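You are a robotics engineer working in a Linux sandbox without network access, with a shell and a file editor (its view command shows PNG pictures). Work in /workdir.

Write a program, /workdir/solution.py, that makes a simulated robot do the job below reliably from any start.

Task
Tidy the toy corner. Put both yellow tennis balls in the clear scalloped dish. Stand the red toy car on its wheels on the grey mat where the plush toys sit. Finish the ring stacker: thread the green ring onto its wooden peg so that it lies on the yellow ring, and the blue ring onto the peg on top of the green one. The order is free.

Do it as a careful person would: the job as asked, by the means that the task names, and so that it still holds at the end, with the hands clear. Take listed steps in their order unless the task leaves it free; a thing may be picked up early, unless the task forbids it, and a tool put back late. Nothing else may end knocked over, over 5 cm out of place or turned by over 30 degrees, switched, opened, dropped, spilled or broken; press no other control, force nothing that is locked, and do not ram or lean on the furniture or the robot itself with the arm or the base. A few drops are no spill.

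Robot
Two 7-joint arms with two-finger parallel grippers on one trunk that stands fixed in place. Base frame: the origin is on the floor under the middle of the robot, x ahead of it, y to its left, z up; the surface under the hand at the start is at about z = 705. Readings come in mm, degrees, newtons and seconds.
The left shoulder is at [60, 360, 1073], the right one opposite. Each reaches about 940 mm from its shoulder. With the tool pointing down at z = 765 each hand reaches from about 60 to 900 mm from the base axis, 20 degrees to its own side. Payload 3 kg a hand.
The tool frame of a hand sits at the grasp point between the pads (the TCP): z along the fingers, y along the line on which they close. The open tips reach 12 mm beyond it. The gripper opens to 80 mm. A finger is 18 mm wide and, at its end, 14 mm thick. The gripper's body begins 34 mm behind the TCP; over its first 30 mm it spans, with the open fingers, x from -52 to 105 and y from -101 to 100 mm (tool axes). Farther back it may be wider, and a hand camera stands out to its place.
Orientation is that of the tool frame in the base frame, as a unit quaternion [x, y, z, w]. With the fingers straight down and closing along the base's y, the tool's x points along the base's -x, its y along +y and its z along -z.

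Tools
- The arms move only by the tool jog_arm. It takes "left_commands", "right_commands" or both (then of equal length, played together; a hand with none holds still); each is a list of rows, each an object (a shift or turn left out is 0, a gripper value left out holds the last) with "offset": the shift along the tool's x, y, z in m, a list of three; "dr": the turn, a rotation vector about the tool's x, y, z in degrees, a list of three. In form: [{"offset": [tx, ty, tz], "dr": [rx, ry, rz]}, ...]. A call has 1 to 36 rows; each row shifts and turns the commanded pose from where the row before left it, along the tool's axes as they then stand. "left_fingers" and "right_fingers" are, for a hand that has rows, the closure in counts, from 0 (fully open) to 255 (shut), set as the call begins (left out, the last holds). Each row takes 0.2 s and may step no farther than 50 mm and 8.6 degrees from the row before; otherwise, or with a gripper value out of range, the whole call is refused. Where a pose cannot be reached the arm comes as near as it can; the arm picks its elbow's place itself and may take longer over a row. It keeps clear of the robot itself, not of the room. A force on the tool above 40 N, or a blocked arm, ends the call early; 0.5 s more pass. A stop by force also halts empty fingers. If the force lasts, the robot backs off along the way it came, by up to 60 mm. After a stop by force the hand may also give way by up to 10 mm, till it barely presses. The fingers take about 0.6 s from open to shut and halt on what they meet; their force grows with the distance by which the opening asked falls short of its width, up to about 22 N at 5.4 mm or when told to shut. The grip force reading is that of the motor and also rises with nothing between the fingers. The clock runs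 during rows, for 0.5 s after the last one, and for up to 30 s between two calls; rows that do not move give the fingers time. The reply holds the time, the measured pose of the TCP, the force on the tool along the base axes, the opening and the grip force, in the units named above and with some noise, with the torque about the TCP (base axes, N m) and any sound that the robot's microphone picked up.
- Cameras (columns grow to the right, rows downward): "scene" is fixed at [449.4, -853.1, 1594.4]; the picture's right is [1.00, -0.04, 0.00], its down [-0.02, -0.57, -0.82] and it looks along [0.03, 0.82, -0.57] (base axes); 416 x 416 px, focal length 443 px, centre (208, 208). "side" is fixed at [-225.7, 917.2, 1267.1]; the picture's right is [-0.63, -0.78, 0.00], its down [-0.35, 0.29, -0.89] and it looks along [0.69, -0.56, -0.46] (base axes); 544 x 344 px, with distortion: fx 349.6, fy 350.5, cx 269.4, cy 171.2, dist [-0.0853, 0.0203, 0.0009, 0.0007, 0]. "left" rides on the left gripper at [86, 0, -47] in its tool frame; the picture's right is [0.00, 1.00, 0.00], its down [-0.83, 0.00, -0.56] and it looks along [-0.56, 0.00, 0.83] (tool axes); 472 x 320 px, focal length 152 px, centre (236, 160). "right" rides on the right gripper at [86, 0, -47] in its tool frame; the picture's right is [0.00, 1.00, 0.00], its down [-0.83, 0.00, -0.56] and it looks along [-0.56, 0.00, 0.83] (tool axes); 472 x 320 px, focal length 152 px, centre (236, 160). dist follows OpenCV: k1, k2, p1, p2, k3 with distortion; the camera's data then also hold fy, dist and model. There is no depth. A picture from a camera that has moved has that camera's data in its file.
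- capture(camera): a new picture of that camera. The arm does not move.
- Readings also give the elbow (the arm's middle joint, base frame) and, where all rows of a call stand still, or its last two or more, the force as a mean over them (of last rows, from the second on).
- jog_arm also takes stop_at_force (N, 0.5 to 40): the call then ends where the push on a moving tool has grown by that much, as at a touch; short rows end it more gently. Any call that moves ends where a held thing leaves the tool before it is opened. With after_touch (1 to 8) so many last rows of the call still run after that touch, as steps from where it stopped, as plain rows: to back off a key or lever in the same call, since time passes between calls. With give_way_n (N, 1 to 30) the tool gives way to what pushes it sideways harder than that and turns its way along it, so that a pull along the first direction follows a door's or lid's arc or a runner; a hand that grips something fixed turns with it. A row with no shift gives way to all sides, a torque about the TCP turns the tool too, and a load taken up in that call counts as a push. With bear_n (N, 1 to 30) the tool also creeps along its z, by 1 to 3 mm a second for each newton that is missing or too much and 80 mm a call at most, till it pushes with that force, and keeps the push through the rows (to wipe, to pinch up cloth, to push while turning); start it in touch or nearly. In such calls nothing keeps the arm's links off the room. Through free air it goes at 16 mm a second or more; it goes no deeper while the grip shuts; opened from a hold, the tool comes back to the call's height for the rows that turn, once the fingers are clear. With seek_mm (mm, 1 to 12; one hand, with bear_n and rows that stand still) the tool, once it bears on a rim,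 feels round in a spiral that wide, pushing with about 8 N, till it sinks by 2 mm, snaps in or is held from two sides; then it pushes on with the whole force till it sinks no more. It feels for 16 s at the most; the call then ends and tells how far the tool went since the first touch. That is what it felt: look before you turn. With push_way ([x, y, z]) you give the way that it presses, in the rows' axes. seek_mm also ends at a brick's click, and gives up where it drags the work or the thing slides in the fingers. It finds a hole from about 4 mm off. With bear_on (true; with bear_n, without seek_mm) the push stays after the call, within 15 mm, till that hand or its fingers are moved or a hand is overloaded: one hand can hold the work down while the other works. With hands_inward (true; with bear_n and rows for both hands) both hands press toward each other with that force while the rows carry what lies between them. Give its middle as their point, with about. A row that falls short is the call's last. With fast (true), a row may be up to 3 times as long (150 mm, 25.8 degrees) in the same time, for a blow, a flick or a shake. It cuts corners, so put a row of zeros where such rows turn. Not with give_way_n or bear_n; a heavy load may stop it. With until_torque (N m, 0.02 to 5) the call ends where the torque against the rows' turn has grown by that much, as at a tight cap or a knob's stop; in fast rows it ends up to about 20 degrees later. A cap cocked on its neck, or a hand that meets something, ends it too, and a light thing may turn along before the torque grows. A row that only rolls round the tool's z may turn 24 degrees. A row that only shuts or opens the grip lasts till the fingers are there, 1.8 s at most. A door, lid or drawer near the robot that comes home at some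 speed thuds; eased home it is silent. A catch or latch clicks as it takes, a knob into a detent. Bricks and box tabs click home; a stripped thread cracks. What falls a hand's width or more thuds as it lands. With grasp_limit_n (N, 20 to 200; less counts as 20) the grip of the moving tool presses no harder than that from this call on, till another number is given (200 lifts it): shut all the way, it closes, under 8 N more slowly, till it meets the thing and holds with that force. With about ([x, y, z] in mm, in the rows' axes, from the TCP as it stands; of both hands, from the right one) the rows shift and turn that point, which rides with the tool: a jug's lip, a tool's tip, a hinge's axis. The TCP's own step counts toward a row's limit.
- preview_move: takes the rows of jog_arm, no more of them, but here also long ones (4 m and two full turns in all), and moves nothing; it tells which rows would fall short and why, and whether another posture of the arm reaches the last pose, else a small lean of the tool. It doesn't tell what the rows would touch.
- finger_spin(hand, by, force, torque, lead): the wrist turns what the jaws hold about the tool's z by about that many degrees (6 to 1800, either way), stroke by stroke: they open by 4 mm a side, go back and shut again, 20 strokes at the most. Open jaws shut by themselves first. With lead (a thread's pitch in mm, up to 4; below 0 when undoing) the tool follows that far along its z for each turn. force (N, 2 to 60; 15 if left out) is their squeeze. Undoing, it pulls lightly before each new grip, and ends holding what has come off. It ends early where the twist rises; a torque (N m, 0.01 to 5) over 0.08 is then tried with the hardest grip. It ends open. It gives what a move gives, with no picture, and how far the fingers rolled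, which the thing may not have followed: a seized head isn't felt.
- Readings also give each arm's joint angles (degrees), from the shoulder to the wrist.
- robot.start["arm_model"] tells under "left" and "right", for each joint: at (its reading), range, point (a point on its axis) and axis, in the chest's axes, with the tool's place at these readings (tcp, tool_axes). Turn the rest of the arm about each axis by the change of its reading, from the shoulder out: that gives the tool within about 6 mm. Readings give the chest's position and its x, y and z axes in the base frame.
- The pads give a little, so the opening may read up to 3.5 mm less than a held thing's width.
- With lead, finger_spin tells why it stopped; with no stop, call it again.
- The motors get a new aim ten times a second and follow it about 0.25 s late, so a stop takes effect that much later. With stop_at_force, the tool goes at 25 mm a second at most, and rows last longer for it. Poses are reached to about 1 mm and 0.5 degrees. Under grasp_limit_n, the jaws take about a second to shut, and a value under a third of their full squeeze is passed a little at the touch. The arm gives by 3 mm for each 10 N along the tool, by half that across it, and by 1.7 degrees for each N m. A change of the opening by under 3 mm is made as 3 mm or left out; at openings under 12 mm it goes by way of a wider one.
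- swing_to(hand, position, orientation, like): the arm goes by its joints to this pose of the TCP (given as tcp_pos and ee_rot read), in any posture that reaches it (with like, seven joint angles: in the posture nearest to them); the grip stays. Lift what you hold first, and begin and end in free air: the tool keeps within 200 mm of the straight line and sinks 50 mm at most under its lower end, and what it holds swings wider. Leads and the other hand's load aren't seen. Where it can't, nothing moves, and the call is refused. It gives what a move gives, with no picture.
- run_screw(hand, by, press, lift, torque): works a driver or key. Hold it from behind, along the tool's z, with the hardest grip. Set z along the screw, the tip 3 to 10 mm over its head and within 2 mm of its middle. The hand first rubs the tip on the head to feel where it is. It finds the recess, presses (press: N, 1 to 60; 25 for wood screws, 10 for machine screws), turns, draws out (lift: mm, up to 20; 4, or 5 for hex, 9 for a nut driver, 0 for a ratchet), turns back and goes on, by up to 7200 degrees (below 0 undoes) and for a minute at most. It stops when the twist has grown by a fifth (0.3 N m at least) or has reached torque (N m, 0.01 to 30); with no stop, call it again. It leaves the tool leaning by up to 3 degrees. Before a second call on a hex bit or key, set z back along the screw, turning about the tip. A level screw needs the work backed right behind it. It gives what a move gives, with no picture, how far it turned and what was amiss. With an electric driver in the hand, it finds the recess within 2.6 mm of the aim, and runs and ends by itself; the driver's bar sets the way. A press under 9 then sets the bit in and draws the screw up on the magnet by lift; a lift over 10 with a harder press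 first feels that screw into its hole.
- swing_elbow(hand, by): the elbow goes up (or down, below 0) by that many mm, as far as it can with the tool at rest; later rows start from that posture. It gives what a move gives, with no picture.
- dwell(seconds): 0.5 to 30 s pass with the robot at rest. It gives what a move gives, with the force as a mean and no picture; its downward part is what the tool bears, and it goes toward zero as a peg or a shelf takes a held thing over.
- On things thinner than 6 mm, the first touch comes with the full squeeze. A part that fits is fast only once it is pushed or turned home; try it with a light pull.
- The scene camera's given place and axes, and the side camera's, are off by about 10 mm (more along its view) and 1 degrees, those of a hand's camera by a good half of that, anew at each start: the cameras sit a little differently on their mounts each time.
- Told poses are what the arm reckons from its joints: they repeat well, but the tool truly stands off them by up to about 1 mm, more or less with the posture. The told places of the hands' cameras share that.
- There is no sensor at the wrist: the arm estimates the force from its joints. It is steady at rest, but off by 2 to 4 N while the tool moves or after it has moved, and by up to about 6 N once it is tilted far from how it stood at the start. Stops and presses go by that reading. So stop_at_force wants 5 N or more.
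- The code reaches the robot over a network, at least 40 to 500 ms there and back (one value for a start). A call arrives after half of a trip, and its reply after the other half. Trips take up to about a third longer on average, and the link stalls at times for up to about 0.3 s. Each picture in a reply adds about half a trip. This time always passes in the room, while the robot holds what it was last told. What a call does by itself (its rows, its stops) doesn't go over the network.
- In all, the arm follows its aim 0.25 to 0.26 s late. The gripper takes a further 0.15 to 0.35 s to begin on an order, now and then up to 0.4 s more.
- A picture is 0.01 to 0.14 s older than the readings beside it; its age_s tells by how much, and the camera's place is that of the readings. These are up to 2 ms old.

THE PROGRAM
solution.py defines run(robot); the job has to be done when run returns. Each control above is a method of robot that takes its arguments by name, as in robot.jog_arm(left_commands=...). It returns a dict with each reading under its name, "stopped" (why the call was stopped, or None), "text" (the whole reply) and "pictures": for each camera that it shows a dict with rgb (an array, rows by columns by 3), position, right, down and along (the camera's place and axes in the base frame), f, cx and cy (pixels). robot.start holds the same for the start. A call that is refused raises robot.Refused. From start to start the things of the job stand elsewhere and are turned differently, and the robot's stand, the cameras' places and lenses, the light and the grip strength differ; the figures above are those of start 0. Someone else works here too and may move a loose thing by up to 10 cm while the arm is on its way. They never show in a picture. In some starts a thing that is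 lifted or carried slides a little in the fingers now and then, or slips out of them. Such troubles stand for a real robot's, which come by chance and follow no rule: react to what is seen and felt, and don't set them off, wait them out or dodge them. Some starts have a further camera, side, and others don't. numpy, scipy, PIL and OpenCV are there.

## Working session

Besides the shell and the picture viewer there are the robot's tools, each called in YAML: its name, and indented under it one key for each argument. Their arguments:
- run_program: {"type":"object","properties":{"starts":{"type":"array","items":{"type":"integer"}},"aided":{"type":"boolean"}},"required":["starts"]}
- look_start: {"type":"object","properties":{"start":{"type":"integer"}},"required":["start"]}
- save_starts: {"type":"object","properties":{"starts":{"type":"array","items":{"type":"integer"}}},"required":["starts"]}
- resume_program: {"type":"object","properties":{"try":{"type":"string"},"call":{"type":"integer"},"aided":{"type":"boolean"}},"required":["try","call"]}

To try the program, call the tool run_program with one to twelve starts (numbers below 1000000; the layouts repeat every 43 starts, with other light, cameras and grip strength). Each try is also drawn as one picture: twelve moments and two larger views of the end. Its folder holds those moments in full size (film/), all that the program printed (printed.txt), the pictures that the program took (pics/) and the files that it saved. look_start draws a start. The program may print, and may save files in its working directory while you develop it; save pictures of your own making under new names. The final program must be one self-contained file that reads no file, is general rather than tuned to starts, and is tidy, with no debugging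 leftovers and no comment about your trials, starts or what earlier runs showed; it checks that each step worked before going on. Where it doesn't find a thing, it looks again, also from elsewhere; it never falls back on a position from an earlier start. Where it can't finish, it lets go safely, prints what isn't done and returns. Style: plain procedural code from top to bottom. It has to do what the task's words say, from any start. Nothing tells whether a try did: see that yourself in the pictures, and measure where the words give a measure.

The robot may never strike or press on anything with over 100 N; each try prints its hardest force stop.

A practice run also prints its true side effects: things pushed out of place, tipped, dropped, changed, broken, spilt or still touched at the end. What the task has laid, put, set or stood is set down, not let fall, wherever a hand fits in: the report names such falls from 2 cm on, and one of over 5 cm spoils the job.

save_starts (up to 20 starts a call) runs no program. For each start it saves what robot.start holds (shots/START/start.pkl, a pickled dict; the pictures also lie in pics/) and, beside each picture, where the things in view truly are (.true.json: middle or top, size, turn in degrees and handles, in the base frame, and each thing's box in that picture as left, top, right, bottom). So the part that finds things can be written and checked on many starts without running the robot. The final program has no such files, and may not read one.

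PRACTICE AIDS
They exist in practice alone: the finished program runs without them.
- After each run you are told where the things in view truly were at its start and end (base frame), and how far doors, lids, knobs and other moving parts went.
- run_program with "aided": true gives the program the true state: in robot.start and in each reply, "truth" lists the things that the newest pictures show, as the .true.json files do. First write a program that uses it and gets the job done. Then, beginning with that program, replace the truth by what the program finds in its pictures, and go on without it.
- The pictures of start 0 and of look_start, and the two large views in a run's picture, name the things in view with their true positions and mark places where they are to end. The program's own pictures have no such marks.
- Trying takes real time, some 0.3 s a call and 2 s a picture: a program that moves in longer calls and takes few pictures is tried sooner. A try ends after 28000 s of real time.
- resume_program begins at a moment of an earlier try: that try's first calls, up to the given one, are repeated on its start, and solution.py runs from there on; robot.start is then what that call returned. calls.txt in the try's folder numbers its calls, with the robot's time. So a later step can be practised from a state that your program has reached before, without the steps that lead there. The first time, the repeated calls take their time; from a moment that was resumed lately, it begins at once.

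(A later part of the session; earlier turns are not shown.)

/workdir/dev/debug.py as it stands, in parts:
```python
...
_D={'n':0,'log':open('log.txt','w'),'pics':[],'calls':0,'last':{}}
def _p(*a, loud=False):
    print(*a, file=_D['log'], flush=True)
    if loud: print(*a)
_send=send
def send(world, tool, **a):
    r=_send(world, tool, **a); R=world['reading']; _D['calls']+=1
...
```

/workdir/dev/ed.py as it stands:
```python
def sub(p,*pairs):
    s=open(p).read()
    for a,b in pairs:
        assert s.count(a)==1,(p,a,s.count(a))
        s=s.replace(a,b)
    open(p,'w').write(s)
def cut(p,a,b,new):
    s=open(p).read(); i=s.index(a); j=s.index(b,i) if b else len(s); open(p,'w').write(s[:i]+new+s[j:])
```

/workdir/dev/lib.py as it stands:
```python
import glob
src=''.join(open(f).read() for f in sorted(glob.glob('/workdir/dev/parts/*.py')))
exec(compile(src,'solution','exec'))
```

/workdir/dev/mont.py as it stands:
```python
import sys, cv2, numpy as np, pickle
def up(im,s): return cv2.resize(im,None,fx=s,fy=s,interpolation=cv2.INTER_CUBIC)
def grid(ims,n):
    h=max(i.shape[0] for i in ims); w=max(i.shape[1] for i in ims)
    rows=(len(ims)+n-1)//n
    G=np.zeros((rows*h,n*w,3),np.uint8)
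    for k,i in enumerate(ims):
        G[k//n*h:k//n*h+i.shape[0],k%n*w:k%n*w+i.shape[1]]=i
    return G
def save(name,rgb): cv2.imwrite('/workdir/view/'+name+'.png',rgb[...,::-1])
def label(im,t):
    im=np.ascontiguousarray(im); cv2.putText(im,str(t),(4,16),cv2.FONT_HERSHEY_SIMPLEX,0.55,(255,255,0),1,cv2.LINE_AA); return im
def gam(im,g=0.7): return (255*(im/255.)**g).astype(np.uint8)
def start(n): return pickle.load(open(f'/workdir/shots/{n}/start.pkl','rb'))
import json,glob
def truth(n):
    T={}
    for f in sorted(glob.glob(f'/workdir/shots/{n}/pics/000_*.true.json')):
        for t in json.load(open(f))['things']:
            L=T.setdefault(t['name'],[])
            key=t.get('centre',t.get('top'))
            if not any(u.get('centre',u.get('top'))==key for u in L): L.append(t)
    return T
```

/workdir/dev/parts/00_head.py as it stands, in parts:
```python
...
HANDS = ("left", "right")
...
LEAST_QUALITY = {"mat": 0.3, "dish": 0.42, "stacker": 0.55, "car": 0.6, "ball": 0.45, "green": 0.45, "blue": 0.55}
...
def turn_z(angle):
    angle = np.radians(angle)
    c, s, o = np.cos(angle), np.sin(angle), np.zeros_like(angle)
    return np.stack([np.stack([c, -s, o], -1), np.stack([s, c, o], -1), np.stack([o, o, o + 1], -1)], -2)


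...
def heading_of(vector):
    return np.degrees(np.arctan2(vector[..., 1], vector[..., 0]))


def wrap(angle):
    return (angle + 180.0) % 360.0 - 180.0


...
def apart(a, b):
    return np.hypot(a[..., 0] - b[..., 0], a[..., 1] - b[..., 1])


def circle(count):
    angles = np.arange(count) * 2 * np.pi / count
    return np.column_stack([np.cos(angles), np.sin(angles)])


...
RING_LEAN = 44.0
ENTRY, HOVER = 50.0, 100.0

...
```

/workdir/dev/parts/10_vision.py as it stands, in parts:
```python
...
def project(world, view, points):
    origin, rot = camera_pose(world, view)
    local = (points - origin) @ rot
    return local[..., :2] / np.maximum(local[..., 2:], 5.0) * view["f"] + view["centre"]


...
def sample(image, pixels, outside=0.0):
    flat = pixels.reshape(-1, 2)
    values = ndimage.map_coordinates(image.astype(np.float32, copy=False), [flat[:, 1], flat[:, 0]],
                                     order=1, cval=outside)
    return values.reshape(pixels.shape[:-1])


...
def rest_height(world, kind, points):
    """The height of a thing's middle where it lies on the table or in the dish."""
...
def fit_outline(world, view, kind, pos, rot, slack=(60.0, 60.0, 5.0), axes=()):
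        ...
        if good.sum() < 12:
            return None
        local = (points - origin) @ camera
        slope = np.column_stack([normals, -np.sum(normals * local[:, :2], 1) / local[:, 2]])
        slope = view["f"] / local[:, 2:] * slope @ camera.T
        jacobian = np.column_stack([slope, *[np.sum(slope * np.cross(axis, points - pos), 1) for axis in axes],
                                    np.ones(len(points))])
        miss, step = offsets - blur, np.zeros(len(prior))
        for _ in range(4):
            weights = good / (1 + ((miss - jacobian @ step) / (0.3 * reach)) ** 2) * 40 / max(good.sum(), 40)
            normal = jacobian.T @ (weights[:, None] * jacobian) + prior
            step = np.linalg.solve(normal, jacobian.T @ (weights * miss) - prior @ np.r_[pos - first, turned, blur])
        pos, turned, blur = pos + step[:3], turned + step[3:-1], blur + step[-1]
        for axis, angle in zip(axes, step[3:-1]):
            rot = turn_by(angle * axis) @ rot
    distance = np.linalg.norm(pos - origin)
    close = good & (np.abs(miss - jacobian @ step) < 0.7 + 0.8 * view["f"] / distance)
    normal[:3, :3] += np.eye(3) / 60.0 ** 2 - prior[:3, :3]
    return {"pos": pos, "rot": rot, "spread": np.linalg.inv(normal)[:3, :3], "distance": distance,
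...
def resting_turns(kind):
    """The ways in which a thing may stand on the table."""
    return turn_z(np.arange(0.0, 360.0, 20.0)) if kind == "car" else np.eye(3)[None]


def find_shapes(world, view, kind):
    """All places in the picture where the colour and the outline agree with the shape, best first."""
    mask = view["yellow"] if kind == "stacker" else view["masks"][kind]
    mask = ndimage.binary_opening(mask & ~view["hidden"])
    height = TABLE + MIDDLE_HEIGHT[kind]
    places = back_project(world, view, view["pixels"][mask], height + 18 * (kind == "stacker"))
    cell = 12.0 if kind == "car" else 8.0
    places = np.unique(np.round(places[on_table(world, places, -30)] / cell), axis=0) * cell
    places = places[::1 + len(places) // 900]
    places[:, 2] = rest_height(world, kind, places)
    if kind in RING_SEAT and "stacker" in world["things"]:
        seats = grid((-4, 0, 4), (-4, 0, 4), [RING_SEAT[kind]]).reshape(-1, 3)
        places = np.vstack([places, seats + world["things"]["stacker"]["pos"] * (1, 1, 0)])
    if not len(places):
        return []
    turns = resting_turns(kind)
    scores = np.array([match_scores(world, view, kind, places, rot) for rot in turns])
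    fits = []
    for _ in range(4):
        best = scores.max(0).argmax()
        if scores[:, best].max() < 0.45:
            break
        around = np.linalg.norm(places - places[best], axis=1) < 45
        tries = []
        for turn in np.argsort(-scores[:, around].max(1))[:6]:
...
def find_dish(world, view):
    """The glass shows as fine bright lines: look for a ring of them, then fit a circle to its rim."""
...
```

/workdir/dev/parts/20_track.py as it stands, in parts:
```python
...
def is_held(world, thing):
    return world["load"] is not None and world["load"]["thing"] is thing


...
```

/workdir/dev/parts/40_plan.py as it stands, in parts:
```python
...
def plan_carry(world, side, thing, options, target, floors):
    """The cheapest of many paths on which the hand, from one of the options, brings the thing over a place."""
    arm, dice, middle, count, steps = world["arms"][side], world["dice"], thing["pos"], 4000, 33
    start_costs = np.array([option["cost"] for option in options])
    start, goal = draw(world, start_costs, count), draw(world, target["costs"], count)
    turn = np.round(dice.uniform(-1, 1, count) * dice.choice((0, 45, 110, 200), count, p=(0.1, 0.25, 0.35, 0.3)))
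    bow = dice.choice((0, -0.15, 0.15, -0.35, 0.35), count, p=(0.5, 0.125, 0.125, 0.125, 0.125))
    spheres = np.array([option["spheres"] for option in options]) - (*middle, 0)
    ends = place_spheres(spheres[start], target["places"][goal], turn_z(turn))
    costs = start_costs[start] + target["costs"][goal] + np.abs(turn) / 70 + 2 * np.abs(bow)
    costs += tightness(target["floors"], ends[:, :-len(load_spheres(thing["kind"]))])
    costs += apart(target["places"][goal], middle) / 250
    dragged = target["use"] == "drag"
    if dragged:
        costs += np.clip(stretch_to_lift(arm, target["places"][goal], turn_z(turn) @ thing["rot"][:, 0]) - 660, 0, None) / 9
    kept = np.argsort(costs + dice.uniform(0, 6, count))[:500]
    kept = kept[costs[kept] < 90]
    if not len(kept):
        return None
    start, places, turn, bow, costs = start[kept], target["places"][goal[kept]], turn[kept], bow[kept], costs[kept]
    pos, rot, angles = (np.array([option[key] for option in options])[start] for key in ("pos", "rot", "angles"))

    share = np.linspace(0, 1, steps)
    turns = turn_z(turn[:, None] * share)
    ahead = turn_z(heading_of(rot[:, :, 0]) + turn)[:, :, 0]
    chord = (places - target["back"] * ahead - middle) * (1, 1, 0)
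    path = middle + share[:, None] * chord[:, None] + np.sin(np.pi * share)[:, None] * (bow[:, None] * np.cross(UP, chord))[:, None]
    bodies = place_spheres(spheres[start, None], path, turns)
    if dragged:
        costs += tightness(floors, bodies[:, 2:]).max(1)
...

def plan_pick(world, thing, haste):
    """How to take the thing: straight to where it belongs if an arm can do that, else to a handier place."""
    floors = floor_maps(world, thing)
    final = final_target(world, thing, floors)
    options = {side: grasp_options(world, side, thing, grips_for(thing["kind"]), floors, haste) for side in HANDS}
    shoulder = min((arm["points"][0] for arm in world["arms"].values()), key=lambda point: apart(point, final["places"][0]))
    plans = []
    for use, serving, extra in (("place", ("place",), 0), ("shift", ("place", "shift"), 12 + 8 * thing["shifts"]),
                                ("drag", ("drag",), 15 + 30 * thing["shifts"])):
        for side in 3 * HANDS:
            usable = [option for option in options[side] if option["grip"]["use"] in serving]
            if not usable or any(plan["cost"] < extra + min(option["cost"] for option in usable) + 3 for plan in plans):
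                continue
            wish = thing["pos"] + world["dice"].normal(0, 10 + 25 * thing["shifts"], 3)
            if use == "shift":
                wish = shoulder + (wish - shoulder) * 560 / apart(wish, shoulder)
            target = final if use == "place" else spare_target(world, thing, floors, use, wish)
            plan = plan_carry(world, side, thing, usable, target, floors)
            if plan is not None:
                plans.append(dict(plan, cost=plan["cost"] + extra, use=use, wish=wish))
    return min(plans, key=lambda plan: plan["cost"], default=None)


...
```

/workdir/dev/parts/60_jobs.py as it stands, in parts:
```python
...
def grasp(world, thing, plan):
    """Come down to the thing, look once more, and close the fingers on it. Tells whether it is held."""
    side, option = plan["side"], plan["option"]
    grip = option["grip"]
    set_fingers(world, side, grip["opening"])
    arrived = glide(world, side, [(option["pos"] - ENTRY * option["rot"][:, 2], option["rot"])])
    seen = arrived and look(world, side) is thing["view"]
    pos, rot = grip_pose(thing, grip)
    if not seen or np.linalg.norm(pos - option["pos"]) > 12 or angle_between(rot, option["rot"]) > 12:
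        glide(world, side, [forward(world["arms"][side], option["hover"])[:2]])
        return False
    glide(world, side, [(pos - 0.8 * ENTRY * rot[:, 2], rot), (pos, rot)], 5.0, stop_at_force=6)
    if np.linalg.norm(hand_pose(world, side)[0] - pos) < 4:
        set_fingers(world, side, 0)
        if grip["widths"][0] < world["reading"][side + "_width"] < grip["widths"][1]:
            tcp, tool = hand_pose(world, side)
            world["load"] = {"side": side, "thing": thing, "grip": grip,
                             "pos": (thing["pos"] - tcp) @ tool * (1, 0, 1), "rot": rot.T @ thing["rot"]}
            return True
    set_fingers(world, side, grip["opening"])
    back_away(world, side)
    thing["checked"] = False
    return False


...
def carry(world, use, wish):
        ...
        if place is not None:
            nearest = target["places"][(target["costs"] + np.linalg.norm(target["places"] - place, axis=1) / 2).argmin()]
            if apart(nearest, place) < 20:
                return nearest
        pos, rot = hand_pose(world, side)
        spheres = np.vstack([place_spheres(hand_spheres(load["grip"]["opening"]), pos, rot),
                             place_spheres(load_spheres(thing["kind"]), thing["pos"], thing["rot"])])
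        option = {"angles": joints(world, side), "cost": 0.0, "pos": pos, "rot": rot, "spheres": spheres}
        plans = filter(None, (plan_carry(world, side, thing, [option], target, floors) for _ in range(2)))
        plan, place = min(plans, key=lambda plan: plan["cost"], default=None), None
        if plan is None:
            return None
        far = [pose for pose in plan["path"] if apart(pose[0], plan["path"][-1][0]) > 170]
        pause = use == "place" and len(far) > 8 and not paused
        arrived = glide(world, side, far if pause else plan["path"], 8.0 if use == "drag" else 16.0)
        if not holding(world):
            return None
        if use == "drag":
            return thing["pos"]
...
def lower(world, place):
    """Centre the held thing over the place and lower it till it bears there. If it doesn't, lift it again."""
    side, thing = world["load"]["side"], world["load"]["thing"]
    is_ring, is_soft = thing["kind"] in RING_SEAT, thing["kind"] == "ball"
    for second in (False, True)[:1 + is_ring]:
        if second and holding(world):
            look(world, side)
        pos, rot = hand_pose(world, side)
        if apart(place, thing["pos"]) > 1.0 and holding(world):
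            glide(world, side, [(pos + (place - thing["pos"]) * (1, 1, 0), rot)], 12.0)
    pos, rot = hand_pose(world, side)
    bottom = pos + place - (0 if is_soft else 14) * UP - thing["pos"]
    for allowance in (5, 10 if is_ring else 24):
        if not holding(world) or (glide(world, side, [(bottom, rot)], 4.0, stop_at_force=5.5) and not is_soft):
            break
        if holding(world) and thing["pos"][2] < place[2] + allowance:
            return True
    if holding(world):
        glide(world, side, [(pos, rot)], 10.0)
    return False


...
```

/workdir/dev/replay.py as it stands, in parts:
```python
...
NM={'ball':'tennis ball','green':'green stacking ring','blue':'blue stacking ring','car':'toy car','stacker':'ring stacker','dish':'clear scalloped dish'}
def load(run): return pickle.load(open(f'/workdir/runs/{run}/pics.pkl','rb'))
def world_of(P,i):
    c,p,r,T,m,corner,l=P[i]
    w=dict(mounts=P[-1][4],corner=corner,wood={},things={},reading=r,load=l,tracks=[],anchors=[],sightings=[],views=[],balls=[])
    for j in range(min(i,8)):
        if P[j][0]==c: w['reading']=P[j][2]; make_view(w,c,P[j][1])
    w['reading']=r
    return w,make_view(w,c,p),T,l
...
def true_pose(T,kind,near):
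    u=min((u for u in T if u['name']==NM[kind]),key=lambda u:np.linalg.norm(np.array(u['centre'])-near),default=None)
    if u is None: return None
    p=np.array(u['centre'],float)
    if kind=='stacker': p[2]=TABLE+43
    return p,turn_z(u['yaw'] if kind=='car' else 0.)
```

View /workdir/view/show.png

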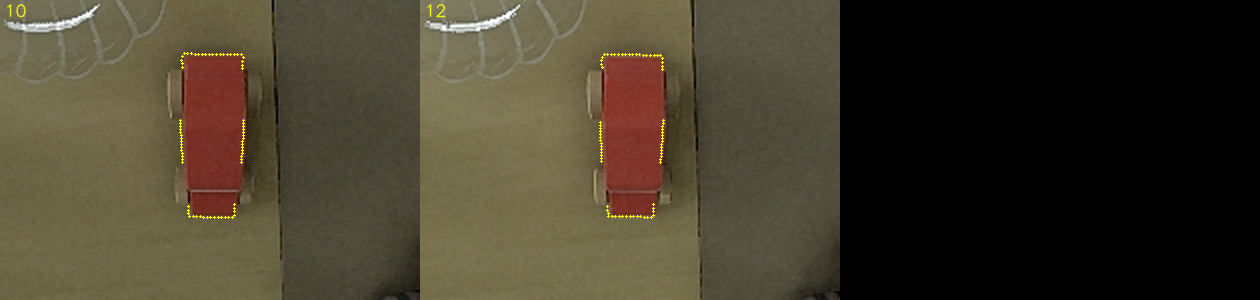

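```bash
cd /workdir/dev; cat > t_dbg.py <<'E'
from replay import *
import lib
P=load(sys.argv[1]); w,v,T,l=world_of(P,int(sys.argv[2])-1); kind=sys.argv[3]
fo=lib.fit_outline; ic=lib.is_car
def f2(*a,**k):
    r=fo(*a,**k); print('  try',a[3],'yaw %.0f'%heading_of(a[4][:,0]),'->',None if r is None else (r['pos'],'yaw %.0f q%.2f'%(heading_of(r['rot'][:,0]),r['quality']))); return r
def i2(*a):
    r=ic(*a); print(' is_car',r,a[2]['pos']); return r
lib.fit_outline=f2; lib.is_car=i2
print(true_pose(T,kind,v['told_pos'])[0]); print(len(lib.find_shapes(w,v,kind)))
E
python3 t_dbg.py 009_start48 10 car
```

```text
[825. 185. 736.]
  try [1056. -324.  736.] yaw 120 -> (array([1074.2, -301.9,  742.2]), 'yaw 110 q0.39')
  try [1068. -324.  736.] yaw -60 -> (array([1081.6, -309.2,  739.7]), 'yaw -84 q0.39')
  try [1068. -324.  736.] yaw 0 -> (array([1049.8, -291.5,  751.8]), 'yaw -7 q0.33')
  try [1068. -324.  736.] yaw 40 -> (array([1073.6, -323.3,  740.7]), 'yaw 55 q0.28')
  try [1080. -348.  736.] yaw 20 -> (array([1056.5, -303. ,  748.5]), 'yaw 0 q0.23')
  try [1080. -336.  736.] yaw -140 -> (array([1071.1, -324. ,  741.5]), 'yaw -149 q0.26')
 is_car False [1074.2 -301.9  742.2]
  try [996. 576. 736.] yaw 20 -> (array([1005.2,  576.9,  735.3]), 'yaw 39 q0.50')
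  try [1008.  600.  736.] yaw -160 -> (array([1004.6,  577.5,  736.2]), 'yaw -142 q0.41')
  try [996. 600. 736.] yaw 60 -> (array([1006. ,  576.9,  734.7]), 'yaw 39 q0.42')
  try [996. 600. 736.] yaw -120 -> (array([1006.4,  578.3,  734.6]), 'yaw -141 q0.37')
  try [996. 588. 736.] yaw -140 -> (array([1005.4,  555.3,  743.3]), 'yaw -168 q0.27')
  try [1008.  588.  736.] yaw 40 -> (array([1006.1,  577.3,  734.5]), 'yaw 39 q0.44')
 is_car False [1005.2  576.9  735.3]
  try [1104. -312.  736.] yaw 120 -> (array([1087.8, -316.8,  738.2]), 'yaw 95 q0.32')
  try [1104. -312.  736.] yaw -60 -> (array([1082.4, -309.9,  739.5]), 'yaw -83 q0.39')
  try [1104. -324.  736.] yaw 100 -> (array([1086.7, -316.2,  738.4]), 'yaw 94 q0.30')
  try [1104. -348.  736.] yaw 80 -> (array([1083. , -315.6,  739.8]), 'yaw 89 q0.30')
  try [1104. -312.  736.] yaw 140 -> (array([1073.7, -297.8,  739.1]), 'yaw 149 q0.36')
  try [1104. -348.  736.] yaw -20 -> (array([1053.7, -300.1,  749.8]), 'yaw -8 q0.29')
 is_car False [1053.7 -300.1  749.8]
  try [1032.  624.  736.] yaw -100 -> None
  try [1032.  624.  736.] yaw 80 -> None
  try [1056.  624.  736.] yaw -120 -> None
  try [1020.  624.  736.] yaw -80 -> (array([1015.6,  632.9,  736.2]), 'yaw -78 q0.22')
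  try [1068.  624.  736.] yaw -140 -> (array([1068.5,  620.9,  737.8]), 'yaw -141 q0.32')
  try [1020.  624.  736.] yaw -40 -> None
 is_car False [1068.5  620.9  737.8]
0
```

```bash
cd /workdir/dev; python3 - <<'E'
from ed import *
sub('parts/10_vision.py',('''    places = places[::1 + len(places) // 900]
    places[:, 2] = rest_height(world, kind, places)
''','''    places = places[np.argsort(apart(places, view["told_pos"]))[:1200]]
    known = [thing for thing in world["tracks"] if thing["kind"] == kind and thing["checked"] and not is_held(world, thing)]
    places = np.vstack([places, *[thing["pos"] for thing in known]])
    places[:, 2] = rest_height(world, kind, places)
'''))
E
python3 t_dbg.py 009_start48 10 car | head -8; cat t_track.py | head -40
```

```text
[825. 185. 736.]
  try [1068. -312.  736.] yaw 120 -> (array([1085.3, -313.5,  739.1]), 'yaw 90 q0.29')
  try [1068. -324.  736.] yaw -60 -> (array([1081.6, -309.2,  739.7]), 'yaw -84 q0.39')
  try [1068. -324.  736.] yaw 0 -> (array([1049.8, -291.5,  751.8]), 'yaw -7 q0.33')
  try [1068. -324.  736.] yaw 40 -> (array([1073.6, -323.3,  740.7]), 'yaw 55 q0.28')
  try [1080. -348.  736.] yaw 20 -> (array([1056.5, -303. ,  748.5]), 'yaw 0 q0.23')
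  try [1080. -336.  736.] yaw -140 -> (array([1071.1, -324. ,  741.5]), 'yaw -149 q0.26')
 is_car False [1049.8 -291.5  751.8]
from lib import *
from mont import start,truth,pickle
import time,sys
np.set_printoptions(suppress=True,linewidth=170,precision=2)
NM={'ball':'tennis ball','green':'green stacking ring','blue':'blue stacking ring','car':'toy car','stacker':'ring stacker','dish':'clear scalloped dish'}
def new_world(s): return dict(mounts={c:np.zeros(6) for c in s['pictures']},corner=None,wood={},things={},reading=s,tracks=[],anchors=[],sightings=[],views=[],balls=[])
def report(w,T):
    out=[]
    corner=np.array(T['grey top'][0]['top'])-[203,224,0]
    out.append('mat %s'%(None if w['corner'] is None else (w['corner']-corner)[:2].round(0)))
    for k in NM:
        for t in (w['balls'] if k=='ball' else [w['things'][k]] if k in w['things'] else []):
            e=min((apart(t['pos'],np.array(u['centre'])) for u in T[NM[k]]))
            out.append('%s %.1f'%(k[:2],e))
    return ' '.join(out)+' n=%d'%len(w['tracks'])
if __name__=='__main__':
  t0=time.time()
  for n in range(20):
    s=start(n); T=truth(n); w=new_world(s)
    for c in ('left','right','scene','side')[:int(sys.argv[1])]:
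        study(w,make_view(w,c,s['pictures'][c]))
    print(n,report(w,T), 'wall-tcp',int(T['grey top'][0]['top'][1]-224+540-s['left_tcp_pos'][1]),np.round(s['left_tcp_pos']),np.round(s['right_tcp_pos']))
  print(time.time()-t0)
```

```bash
cd /workdir/dev; python3 - <<'E'
from ed import *
sub('parts/10_vision.py',('''    turns = resting_turns(kind)
''','''    turns = np.array([*resting_turns(kind), *[thing["rot"] for thing in known if kind == "car"]])
'''),('''    for _ in range(4):
        best = scores.max(0).argmax()
        if scores[:, best].max() < 0.45:''','''    for _ in range(8):
        best = scores.max(0).argmax()
        if scores[:, best].max() < 0.4:'''),('np.arange(0.0, 360.0, 20.0)','np.arange(0.0, 360.0, 15.0)'))
E
cat > t_all.py <<'E'
# detection statistics on all recorded hand pictures, without tracking aid
from replay import *
import glob,time,collections
S=collections.defaultdict(list); t0=time.time(); n=0
for run in sorted(glob.glob('/workdir/runs/'+sys.argv[1])):
    name=run.split('/')[-1]; P=load(name)
    for i,(c,p,r,T,m,corner,l) in enumerate(P):
        if c not in HANDS or l is not None: continue
        w,v,T,l=world_of(P,i); n+=1
        for k in ('stacker','dish'):
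            tp=true_pose(T,k,v['told_pos'])
            if tp is not None: w['things'][k]={'pos':tp[0]}
        for kind in sys.argv[2].split(','):
            U=[np.array(u['centre'],float) for u in T if u['name']==NM[kind]]
            fits=[f for f in (find_dish(w,v) if kind=='dish' else find_shapes(w,v,kind)) if f['quality']>=LEAST_QUALITY[kind] and f['match']>0.4 and abs(f['pos'][2]-f['rest'])<6+0.02*f['distance']]
            for u in U:
                d=np.linalg.norm(u-v['told_pos']); px=project(w,v,u+30*np.column_stack([circle(8),np.zeros(8)]))
                if d<400 and sample(v['hidden'],px,1.0).max()==0:
                    ok=any(apart(f['pos'],u)<15 for f in fits); S[kind].append(ok)
                    if not ok: print('miss',name,i+1,kind,'d%.0f'%d,u)
            for f in fits:
                if f['distance']<480 and not any(apart(f['pos'],u)<25 for u in U): print('false',name,i+1,kind,f['pos'].round(),'q%.2f d%.0f'%(f['quality'],f['distance']),[u.tolist() for u in U])
print({k:(len(x),round(np.mean(x),3)) for k,x in S.items()},n,time.time()-t0)
E
export OMP_NUM_THREADS=1; (python3 t_all.py '009_start4*' car > /tmp/a.txt &  python3 t_all.py '009_start5*' car >/tmp/b.txt; wait); cat /tmp/a.txt /tmp/b.txt
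```

```text
false 009_start47 29 car [887. 329. 729.] q0.99 d430 [[859.0, 334.0, 736.0]]
{'car': (56, np.float64(1.0))} 188 46.51479506492615
{'car': (41, np.float64(1.0))} 133 30.520479679107666
```

```bash
cd /workdir/dev; python3 - <<'E'
from ed import *
sub('parts/40_plan.py',('''    spheres = np.array([option["spheres"] for option in options]) - (*middle, 0)
''','''    pos, rot, angles, spheres = (np.array([option[key] for option in options]) for key in ("pos", "rot", "angles", "spheres"))
    again = (dice.random(count) < 0.02) & ("aim" in thing)
    if again.any():
        place, heading = thing["aim"]
        goal[again] = np.linalg.norm(target["places"] - dice.normal(place, 5, (again.sum(), 1, 3)), axis=2).argmin(1)
        turn[again] = wrap(dice.normal(heading, 4, again.sum()) - heading_of(rot[start[again], :, 0]))
    spheres = spheres - (*middle, 0)
'''),('''    kept = np.argsort(costs + dice.uniform(0, 6, count))[:500]
''','''    wrists = target["places"][goal] + (turn_z(turn) @ (pos - WRIST * rot[:, :, 2] - middle)[start, :, None])[..., 0]
    stretch = np.clip(np.linalg.norm(wrists - arm["points"][0], axis=1) - 740, 0, None) / 6
    kept = np.argsort(costs + stretch + dice.uniform(0, 6, count) - 20 * again)[:500]
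'''),('''    pos, rot, angles = (np.array([option[key] for option in options])[start] for key in ("pos", "rot", "angles"))
''','''    pos, rot, angles = pos[start], rot[start], angles[start]
'''),('''    return min(plans, key=lambda plan: plan["cost"], default=None)
''','''    return choose_plan(thing, plans)
'''),('''def plan_pick(world''','''def choose_plan(thing, plans):
    """The cheapest plan. Later plans for the thing try its end again."""
    plan = min(filter(None, plans), key=lambda plan: plan["cost"], default=None)
    if plan is not None:
        thing["aim"] = plan["place"], heading_of(plan["path"][-1][1][:, 0])
    return plan


def plan_pick(world'''))
sub('parts/00_head.py',('ENTRY, HOVER = 50.0, 100.0','ENTRY, HOVER, WRIST = 50.0, 100.0, 207.0'))
sub('parts/60_jobs.py',('''        plans = filter(None, (plan_carry(world, side, thing, [option], target, floors) for _ in range(2)))
        plan, place = min(plans, key=lambda plan: plan["cost"], default=None), None
''','''        plan, place = choose_plan(thing, [plan_carry(world, side, thing, [option], target, floors) for _ in range(2)]), None
'''),('''option["rot"][:, 2], option["rot"])])
    seen''','''option["rot"][:, 2], option["rot"])], 5.0, stop_at_force=8)
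    seen'''),('(5, 10 if is_ring else 24)','(5, 18 if is_ring else 24)'))
s=open('debug.py').read()
s=s.replace('''_send=send
''','''_send0=send
_DROP=0
_rng=np.random.default_rng(int(_time.time()*1e3)%100000)
def _send(world, tool, **a):
    l=world['load']
    if _DROP and l is not None and tool=='jog_arm' and l['grip']['use']!='drag' and l['side']+'_fingers' not in a:
        key=l['side']+'_commands'; rows=a.get(key,[]); k=l['thing']['kind']
        if len(rows)>4 and _D.setdefault('drops',{}).get(k,0)<1+(k=='ball') and _rng.random()<_DROP:
            _D['drops'][k]=_D['drops'].get(k,0)+1; n=int(_rng.integers(1,len(rows)-2))
            r=_send0(world,tool,**dict(a,**{key:rows[:n]}))
            if r: return r
            _p('t%.0f DROP'%world['reading']['t'],k,l['thing']['pos'].round(),loud=True)
            wd=min(80,(70 if k=='ball' else world['reading'][l['side']+'_width'])+7)
            _send0(world,tool,**{key:rows[n:n+3],l['side']+'_fingers':round(255*(1-wd/80))})
            _send0(world,tool,**{key:[{}],l['side']+'_fingers':255})
            return 'by as much as was asked'
    return _send0(world,tool,**a)
''')
open('debug.py','w').write(s)
E
cat > build.sh <<'E'
#!/bin/bash
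cd /workdir/dev
if [ "$1" = clean ]; then cat parts/*.py > ../solution.py; else cat parts/*.py debug.py > ../solution.py; fi
if [ "$1" = drop ]; then sed -i "s/^_DROP=0/_DROP=${2:-0.4}/" ../solution.py; fi
python3 -m pyflakes ../solution.py 2>/dev/null | head; python3 -c "compile(open('/workdir/solution.py').read(),'s','exec')"; wc -l ../solution.py
E
./build.sh drop; export OMP_NUM_THREADS=1; (python3 t_plan.py 0 2 7 9 > /tmp/a.txt & python3 t_plan.py 14 15 18 19 > /tmp/b.txt; wait); cat /tmp/a.txt /tmp/b.txt
```

```text
1522 ../solution.py
0 6s ca:l place c5 L35 t36 z18 | gr:r place c5 L44 t90 z158 | bl:l place c4 L44 t0 z158 | ba:l place c4 L15 t0 z61 | ba:l place c7 L15 t-104 z61
2 7s ca:l place c14 L49 t0 z18 | gr:l place c7 L44 t0 z158 | bl:l place c4 L44 t0 z158 | ba:l place c4 L30 t4 z61 | ba:l place c7 L15 t0 z110
7 12s ca:r drag112 c21 L30 t-47 z0 | ca:r shift453 c32 L0 t0 z70 | ca:l place c3 L49 t0 z26 | gr:r place c6 L44 t68 z158 | bl:r place c4 L44 t-28 z158 | ba:l place c5 L45 t0 z61 | ba:r place c6 L0 t0 z65
9 11s ca:r drag106 c27 L38 t45 z0 | ca:r shift309 c27 L35 t0 z18 | ca:l place c3 L24 t6 z18 | gr:r place c5 L44 t0 z158 | bl:r place c4 L44 t-7 z158 | ba:l place c4 L0 t0 z61 | ba:l place c5 L0 t0 z61
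14 9s ca:r place c9 L24 t127 z18 | gr:r place c4 L44 t-2 z158 | bl:r place c4 L44 t1 z158 | ba:r place c5 L45 t0 z61 | ba:r place c6 L0 t0 z61
15 8s ca:r place c12 L35 t87 z18 | gr:r place c4 L44 t6 z158 | bl:r place c3 L44 t0 z158 | ba:l place c4 L15 t-5 z61 | ba:r place c7 L0 t76 z76
18 9s ca:r drag91 c18 L30 t-40 z0 | ca:r place c6 L43 t28 z18 | gr:r place c5 L44 t-42 z158 | bl:r place c5 L44 t0 z158 | ba:l place c3 L15 t0 z61 | ba:r place c8 L0 t77 z63
19 8s ca:l drag131 c32 L30 t81 z0 | ca:l place c3 L43 t0 z18 | gr:r place c5 L44 t9 z158 | bl:r place c3 L44 t0 z158 | ba:l place c4 L15 t0 z61 | ba:l place c10 L30 t-94 z70
```

run_program:
  starts: [55,56,57,58,59,60]
  aided: true

```text
start 55: the program ran to its end; ended at 380 s after 182 calls; force stops 0; side effects: tennis ball was dropped, not set down; tennis ball was let fall 6 cm into its place; picture: runs/010_start55/film.png
truly, at the start (base frame, mm): tennis ball middle [606.0, 323.0, 738.0], turned -71.0 degrees; clear scalloped dish middle [600.0, 118.0, 720.0], turned -90.0 degrees; tennis ball middle [468.0, 352.0, 738.0], turned 69.0 degrees; toy car middle [804.0, -6.0, 736.0], turned 129.0 degrees; grey top top [965.0, 258.0, 705.0], turned -90.0 degrees; green stacking ring middle [366.0, -100.0, 714.0], turned -61.0 degrees; ring stacker middle [760.0, -318.0, 776.0], turned -94.0 degrees; blue stacking ring middle [753.0, -144.0, 714.0], turned 126.0 degrees; yellow stacking ring middle [760.0, -318.0, 766.0], turned -94.0 degrees; orange stacking ring middle [760.0, -318.0, 748.0], turned -94.0 degrees; red stacking ring middle [760.0, -318.0, 730.0], turned -94.0 degrees
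truly, at the end (base frame, mm): tennis ball middle [613.0, 82.0, 742.0], turned -72.0 degrees; clear scalloped dish middle [600.0, 118.0, 720.0], turned -90.0 degrees; tennis ball middle [587.0, 159.0, 742.0], turned 15.0 degrees; toy car middle [896.0, 214.0, 736.0], turned -170.0 degrees; grey top top [965.0, 258.0, 705.0], turned -90.0 degrees; green stacking ring middle [760.0, -320.0, 784.0], turned -61.0 degrees; ring stacker middle [760.0, -318.0, 776.0], turned -93.0 degrees; blue stacking ring middle [760.0, -319.0, 802.0], turned 115.0 degrees
truly, parts that move: left birch drawer slides from 0 (shut) to 304 (open) mm: 0 at the start, 0 to 0 on the way, 0 at the end; shape sorter lid turns from 0 (shut) to 115 (open) degrees: -0 at the start, -0 to -0 on the way, -0 at the end; front wheels of the red toy car turns from 0 (shut) to 360 (open) degrees: -0 at the start, -170.9 to -0 on the way, -170.9 at the end; rear wheels of the red toy car turns from 0 (shut) to 360 (open) degrees: -0 at the start, -170.5 to 58.3 on the way, 57.9 at the end; top grey drawer slides from 0 (shut) to 296 (open) mm: 0 at the start, 0 to 0 on the way, 0 at the end; middle grey drawer slides from 0 (shut) to 296 (open) mm: 0 at the start, 0 to 0 on the way, 0 at the end
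t53 grasp car left place False (0.3s)
t156 DROP green [ 669. -206.  738.]
t159 carry place None (2.7s)
t218 STOP jog_arm blue z54 the held thing left the tool; the commanded pose i
t218 carry place None (1.1s)
t245 DROP blue [ 717. -227.  837.]
t248 carry place None (1.2s)
t311 DROP ball [528. 231. 797.]
t315 carry place None (2.5s)
end t380 pics 47 cpu 81

start 56: the program ran to its end; ended at 447 s after 193 calls; force stops 0; side effects: none; picture: runs/010_start56/film.png
truly, at the start (base frame, mm): tennis ball middle [585.0, 387.0, 738.0], turned -82.0 degrees; clear scalloped dish middle [635.0, 150.0, 720.0], turned 93.0 degrees; tennis ball middle [332.0, 361.0, 738.0], turned 117.0 degrees; toy car middle [874.0, -75.0, 736.0], turned -153.0 degrees; grey top top [865.0, 458.0, 705.0], turned -90.0 degrees; green stacking ring middle [339.0, -347.0, 714.0], turned 141.0 degrees; ring stacker middle [650.0, -230.0, 776.0], turned -90.0 degrees; blue stacking ring middle [523.0, -153.0, 714.0], turned -87.0 degrees; yellow stacking ring middle [650.0, -230.0, 766.0], turned -90.0 degrees; orange stacking ring middle [650.0, -230.0, 748.0], turned -90.0 degrees; red stacking ring middle [650.0, -230.0, 730.0], turned -90.0 degrees; red cube block middle [630.0, -340.0, 721.0], turned -90.0 degrees; shape sorter lid middle [763.0, -415.0, 794.0], turned to -0.0 degrees (shut 0.0, open 115.0); blue cylinder block middle [608.0, -393.0, 724.0], turned -73.0 degrees; shape sorter box middle [765.0, -415.0, 747.0], turned -90.0 degrees; yellow triangle block middle [635.0, -443.0, 724.0], turned -56.0 degrees
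truly, at the end (base frame, mm): tennis ball middle [623.0, 187.0, 742.0], turned -82.0 degrees; clear scalloped dish middle [635.0, 150.0, 720.0], turned 93.0 degrees; tennis ball middle [610.0, 104.0, 742.0], turned 117.0 degrees; toy car middle [805.0, 404.0, 736.0], turned -159.0 degrees; grey top top [865.0, 458.0, 705.0], turned -90.0 degrees; green stacking ring middle [650.0, -231.0, 784.0], turned 147.0 degrees; ring stacker middle [650.0, -230.0, 776.0], turned -90.0 degrees; blue stacking ring middle [650.0, -231.0, 802.0], turned -85.0 degrees; green hexagon block middle [608.0, -499.0, 724.0], turned -39.0 degrees
truly, parts that move: shape sorter lid turns from 0 (shut) to 115 (open) degrees: -0 at the start, -0 to -0 on the way, -0 at the end; front wheels of the red toy car turns from 0 (shut) to 360 (open) degrees: 0 at the start, -0.2 to 372 on the way, 367.2 at the end; rear wheels of the red toy car turns from 0 (shut) to 360 (open) degrees: 0 at the start, -95.9 to 136.3 on the way, 133.7 at the end; left birch drawer slides from 0 (shut) to 304 (open) mm: 0 at the start, 0 to 0 on the way, 0 at the end; top grey drawer slides from 0 (shut) to 296 (open) mm: 0 at the start, 0 to 0 on the way, 0 at the end; middle birch drawer slides from 0 (shut) to 304 (open) mm: 0 at the start, 0 to 0 on the way, 0 at the end; middle grey drawer slides from 0 (shut) to 296 (open) mm: 0 at the start, 0 to 0 on the way, 0 at the end
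t74 DROP car [588. -31. 754.]
t174 DROP green [ 673. -189.  872.]
t178 lower False z 88.9 (0.0s)
t235 grasp blue right place False (0.2s)
t255 DROP blue [ 579. -156.  785.]
t259 carry place None (1.1s)
t367 DROP ball [348. 226. 757.]
t372 carry place None (0.9s)
t413 DROP ball [610. 105. 755.]
end t447 pics 51 cpu 92

start 57: the program ran to its end; ended at 355 s after 161 calls; force stops 0; side effects: tennis ball was let fall 4 cm into its place; picture: runs/010_start57/film.png
truly, at the start (base frame, mm): tennis ball middle [489.0, 321.0, 738.0], turned -140.0 degrees; clear scalloped dish middle [641.0, -109.0, 720.0], turned -171.0 degrees; tennis ball middle [393.0, -57.0, 738.0], turned 52.0 degrees; toy car middle [790.0, -398.0, 736.0], turned 68.0 degrees; grey top top [865.0, 209.0, 705.0], turned -90.0 degrees; green stacking ring middle [377.0, -361.0, 714.0], turned -126.0 degrees; ring stacker middle [647.0, -401.0, 776.0], turned 89.0 degrees; blue stacking ring middle [518.0, -348.0, 714.0], turned -80.0 degrees; yellow stacking ring middle [647.0, -401.0, 766.0], turned 89.0 degrees; orange stacking ring middle [647.0, -401.0, 748.0], turned 89.0 degrees; red stacking ring middle [647.0, -401.0, 730.0], turned 89.0 degrees
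truly, at the end (base frame, mm): tennis ball middle [631.0, -47.0, 742.0], turned -168.0 degrees; clear scalloped dish middle [641.0, -109.0, 720.0], turned -171.0 degrees; tennis ball middle [606.0, -128.0, 742.0], turned 45.0 degrees; toy car middle [756.0, 133.0, 736.0], turned -166.0 degrees; grey top top [865.0, 209.0, 705.0], turned -90.0 degrees; green stacking ring middle [648.0, -400.0, 784.0], turned -143.0 degrees; ring stacker middle [647.0, -401.0, 776.0], turned 89.0 degrees; blue stacking ring middle [646.0, -401.0, 802.0], turned -75.0 degrees; yellow stacking ring middle [647.0, -401.0, 766.0], turned 89.0 degrees
truly, parts that move: rear wheels of the red toy car turns from 0 (shut) to 360 (open) degrees: 0 at the start, -110 to 57.6 on the way, 56 at the end; shape sorter lid turns from 0 (shut) to 115 (open) degrees: -0 at the start, -0 to -0 on the way, -0 at the end; front wheels of the red toy car turns from 0 (shut) to 360 (open) degrees: 0 at the start, 0 to 292.9 on the way, 286.3 at the end; left birch drawer slides from 0 (shut) to 304 (open) mm: 0 at the start, 0 to 0 on the way, 0 at the end; top grey drawer slides from 0 (shut) to 296 (open) mm: 0 at the start, 0 to 0 on the way, 0 at the end; middle grey drawer slides from 0 (shut) to 296 (open) mm: 0 at the start, 0 to 0 on the way, 0 at the end
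t78 DROP car [832. -17. 755.]
t134 DROP green [ 647. -400.  794.]
t159 grasp blue right place False (0.2s)
t180 DROP blue [ 554. -329.  754.]
t183 carry place None (1.2s)
t256 DROP ball [626. -39. 797.]
t259 carry place None (2.1s)
t294 DROP ball [393. -56. 753.]
t297 carry place None (0.9s)
end t355 pics 41 cpu 72

start 58: the program ran to its end; ended at 293 s after 144 calls; force stops 0; side effects: tennis ball was dropped, not set down; tennis ball was let fall 5 cm into its place; picture: runs/010_start58/film.png
truly, at the start (base frame, mm): tennis ball middle [522.0, 276.0, 738.0], turned -22.0 degrees; clear scalloped dish middle [624.0, -103.0, 720.0], turned -100.0 degrees; tennis ball middle [426.0, 166.0, 738.0], turned -20.0 degrees; toy car middle [896.0, -395.0, 736.0], turned -59.0 degrees; grey top top [915.0, 209.0, 705.0], turned -90.0 degrees; green stacking ring middle [330.0, -290.0, 714.0], turned 82.0 degrees; ring stacker middle [657.0, -395.0, 776.0], turned -152.0 degrees; blue stacking ring middle [530.0, -494.0, 714.0], turned -90.0 degrees; yellow stacking ring middle [657.0, -395.0, 766.0], turned -153.0 degrees; orange stacking ring middle [657.0, -395.0, 748.0], turned -153.0 degrees; red stacking ring middle [657.0, -395.0, 730.0], turned -152.0 degrees; left birch drawer middle [431.0, -306.0, 591.0], slid to 0.0 (shut 0.0, open 304.0); red cube block middle [680.0, -590.0, 721.0], turned -90.0 degrees; blue cylinder block middle [658.0, -643.0, 724.0], turned -73.0 degrees
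truly, at the end (base frame, mm): tennis ball middle [661.0, -107.0, 742.0], turned -22.0 degrees; clear scalloped dish middle [624.0, -103.0, 720.0], turned -100.0 degrees; tennis ball middle [585.0, -51.0, 742.0], turned -19.0 degrees; toy car middle [807.0, 91.0, 736.0], turned 8.0 degrees; grey top top [915.0, 209.0, 705.0], turned -90.0 degrees; green stacking ring middle [654.0, -397.0, 784.0], turned 95.0 degrees; ring stacker middle [657.0, -395.0, 776.0], turned -152.0 degrees; blue stacking ring middle [654.0, -396.0, 802.0], turned -92.0 degrees
truly, parts that move: left birch drawer slides from 0 (shut) to 304 (open) mm: 0 at the start, 0 to 0 on the way, 0 at the end; top grey drawer slides from 0 (shut) to 296 (open) mm: 0 at the start, 0 to 0 on the way, 0 at the end; rear wheels of the red toy car turns from 0 (shut) to 360 (open) degrees: 0 at the start, -100.1 to 0.1 on the way, -96 at the end; front wheels of the red toy car turns from 0 (shut) to 360 (open) degrees: 0 at the start, -87.5 to 0.2 on the way, -87.5 at the end; shape sorter lid turns from 0 (shut) to 115 (open) degrees: -0 at the start, -0 to -0 on the way, -0 at the end; middle grey drawer slides from 0 (shut) to 296 (open) mm: 0 at the start, 0 to 0 on the way, 0 at the end
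t72 DROP car [837. -78. 754.]
t106 DROP green [ 330. -291.  729.]
t109 carry place None (1.1s)
t181 DROP blue [ 656. -397.  808.]
t220 DROP ball [572. -32. 800.]
t223 carry place None (2.4s)
end t293 pics 37 cpu 63

start 59: the program ran to its end; ended at 536 s after 254 calls; force stops 0; side effects: ring blue tipped; picture: runs/010_start59/film.png
truly, at the start (base frame, mm): tennis ball middle [676.0, 303.0, 738.0], turned 60.0 degrees; clear scalloped dish middle [697.0, -23.0, 720.0], turned 176.0 degrees; tennis ball middle [335.0, 183.0, 738.0], turned 20.0 degrees; toy car middle [894.0, -140.0, 736.0], turned -67.0 degrees; grey top top [915.0, 208.0, 705.0], turned -90.0 degrees; green stacking ring middle [401.0, -181.0, 714.0], turned -14.0 degrees; ring stacker middle [698.0, -357.0, 776.0], turned -162.0 degrees; blue stacking ring middle [645.0, -207.0, 714.0], turned -31.0 degrees; yellow stacking ring middle [698.0, -357.0, 766.0], turned -162.0 degrees; orange stacking ring middle [698.0, -357.0, 748.0], turned -162.0 degrees; red stacking ring middle [698.0, -357.0, 730.0], turned -162.0 degrees
truly, at the end (base frame, mm): tennis ball middle [711.0, 12.0, 742.0], turned -145.0 degrees; clear scalloped dish middle [699.0, -25.0, 720.0], turned 178.0 degrees; tennis ball middle [661.0, -49.0, 742.0], turned 52.0 degrees; toy car middle [855.0, 135.0, 736.0], turned -157.0 degrees; grey top top [915.0, 208.0, 705.0], turned -90.0 degrees; green stacking ring middle [700.0, -356.0, 784.0], turned -18.0 degrees; ring stacker middle [698.0, -357.0, 776.0], turned -162.0 degrees; blue stacking ring middle [697.0, -356.0, 802.0], turned -146.0 degrees
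truly, parts that move: shape sorter lid turns from 0 (shut) to 115 (open) degrees: -0 at the start, -0 to -0 on the way, -0 at the end; front wheels of the red toy car turns from 0 (shut) to 360 (open) degrees: -0 at the start, -1.2 to 1735.2 on the way, 1731.1 at the end; rear wheels of the red toy car turns from 0 (shut) to 360 (open) degrees: -0 at the start, -1.8 to 125.2 on the way, 29.6 at the end
t108 DROP car [806.  91. 780.]
t114 lower False z 70.8 (0.0s)
t122 lower False z 70.1 (0.0s)
t129 lower False z 69.2 (0.0s)
t209 STOP jog_arm green z28 the held thing left the tool; the commanded pose i
t209 carry place None (1.2s)
t239 DROP green [ 575. -237.  756.]
t242 carry place None (3.0s)
t311 DROP blue [ 647. -330.  872.]
t314 lower False z 70.0 (0.0s)
t383 DROP ball [685. 229. 756.]
t386 carry place None (0.9s)
t414 DROP ball [444. 122. 755.]
t417 carry place None (0.9s)
t427 approach ball FAILED (2.1s)
end t536 pics 61 cpu 110

start 60: the program ran to its end; ended at 322 s after 147 calls; force stops 0; side effects: tennis ball was dropped, not set down; tennis ball was dropped, not set down; tennis ball was let fall 5 cm into its place; tennis ball was let fall 6 cm into its place; picture: runs/010_start60/film.png
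truly, at the start (base frame, mm): tennis ball middle [518.0, 361.0, 738.0], turned 16.0 degrees; clear scalloped dish middle [550.0, 186.0, 720.0], turned -90.0 degrees; tennis ball middle [329.0, 380.0, 738.0], turned -65.0 degrees; toy car middle [879.0, 49.0, 736.0], turned -118.0 degrees; grey top top [915.0, 308.0, 705.0], turned -90.0 degrees; green stacking ring middle [416.0, -188.0, 714.0], turned -56.0 degrees; ring stacker middle [566.0, -139.0, 776.0], turned 22.0 degrees; blue stacking ring middle [657.0, -274.0, 714.0], turned -115.0 degrees; yellow stacking ring middle [566.0, -139.0, 766.0], turned 22.0 degrees; orange stacking ring middle [566.0, -139.0, 748.0], turned 22.0 degrees; red stacking ring middle [566.0, -139.0, 730.0], turned 22.0 degrees
truly, at the end (base frame, mm): tennis ball middle [547.0, 178.0, 742.0], turned 5.0 degrees; clear scalloped dish middle [550.0, 186.0, 720.0], turned -90.0 degrees; tennis ball middle [550.0, 248.0, 742.0], turned -3.0 degrees; toy car middle [856.0, 237.0, 736.0], turned -28.0 degrees; grey top top [915.0, 308.0, 705.0], turned -90.0 degrees; green stacking ring middle [567.0, -139.0, 784.0], turned -56.0 degrees; ring stacker middle [566.0, -139.0, 776.0], turned 22.0 degrees; blue stacking ring middle [567.0, -139.0, 802.0], turned -115.0 degrees
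truly, parts that move: left birch drawer slides from 0 (shut) to 304 (open) mm: 0 at the start, 0 to 0 on the way, 0 at the end; shape sorter lid turns from 0 (shut) to 115 (open) degrees: -0 at the start, -0 to -0 on the way, -0 at the end; front wheels of the red toy car turns from 0 (shut) to 360 (open) degrees: -0 at the start, -3.4 to -0 on the way, -3.4 at the end; rear wheels of the red toy car turns from 0 (shut) to 360 (open) degrees: -0 at the start, -105.3 to -0 on the way, -105.3 at the end; top grey drawer slides from 0 (shut) to 296 (open) mm: 0 at the start, 0 to 0 on the way, 0 at the end; middle grey drawer slides from 0 (shut) to 296 (open) mm: 0 at the start, 0 to 0 on the way, 0 at the end
t126 DROP green [ 453. -193.  781.]
t129 carry place None (1.1s)
t239 DROP ball [528. 303. 799.]
t242 carry place None (0.9s)
t279 DROP ball [550. 248. 802.]
t282 lower False z 42.8 (0.0s)
end t322 pics 37 cpu 56
```

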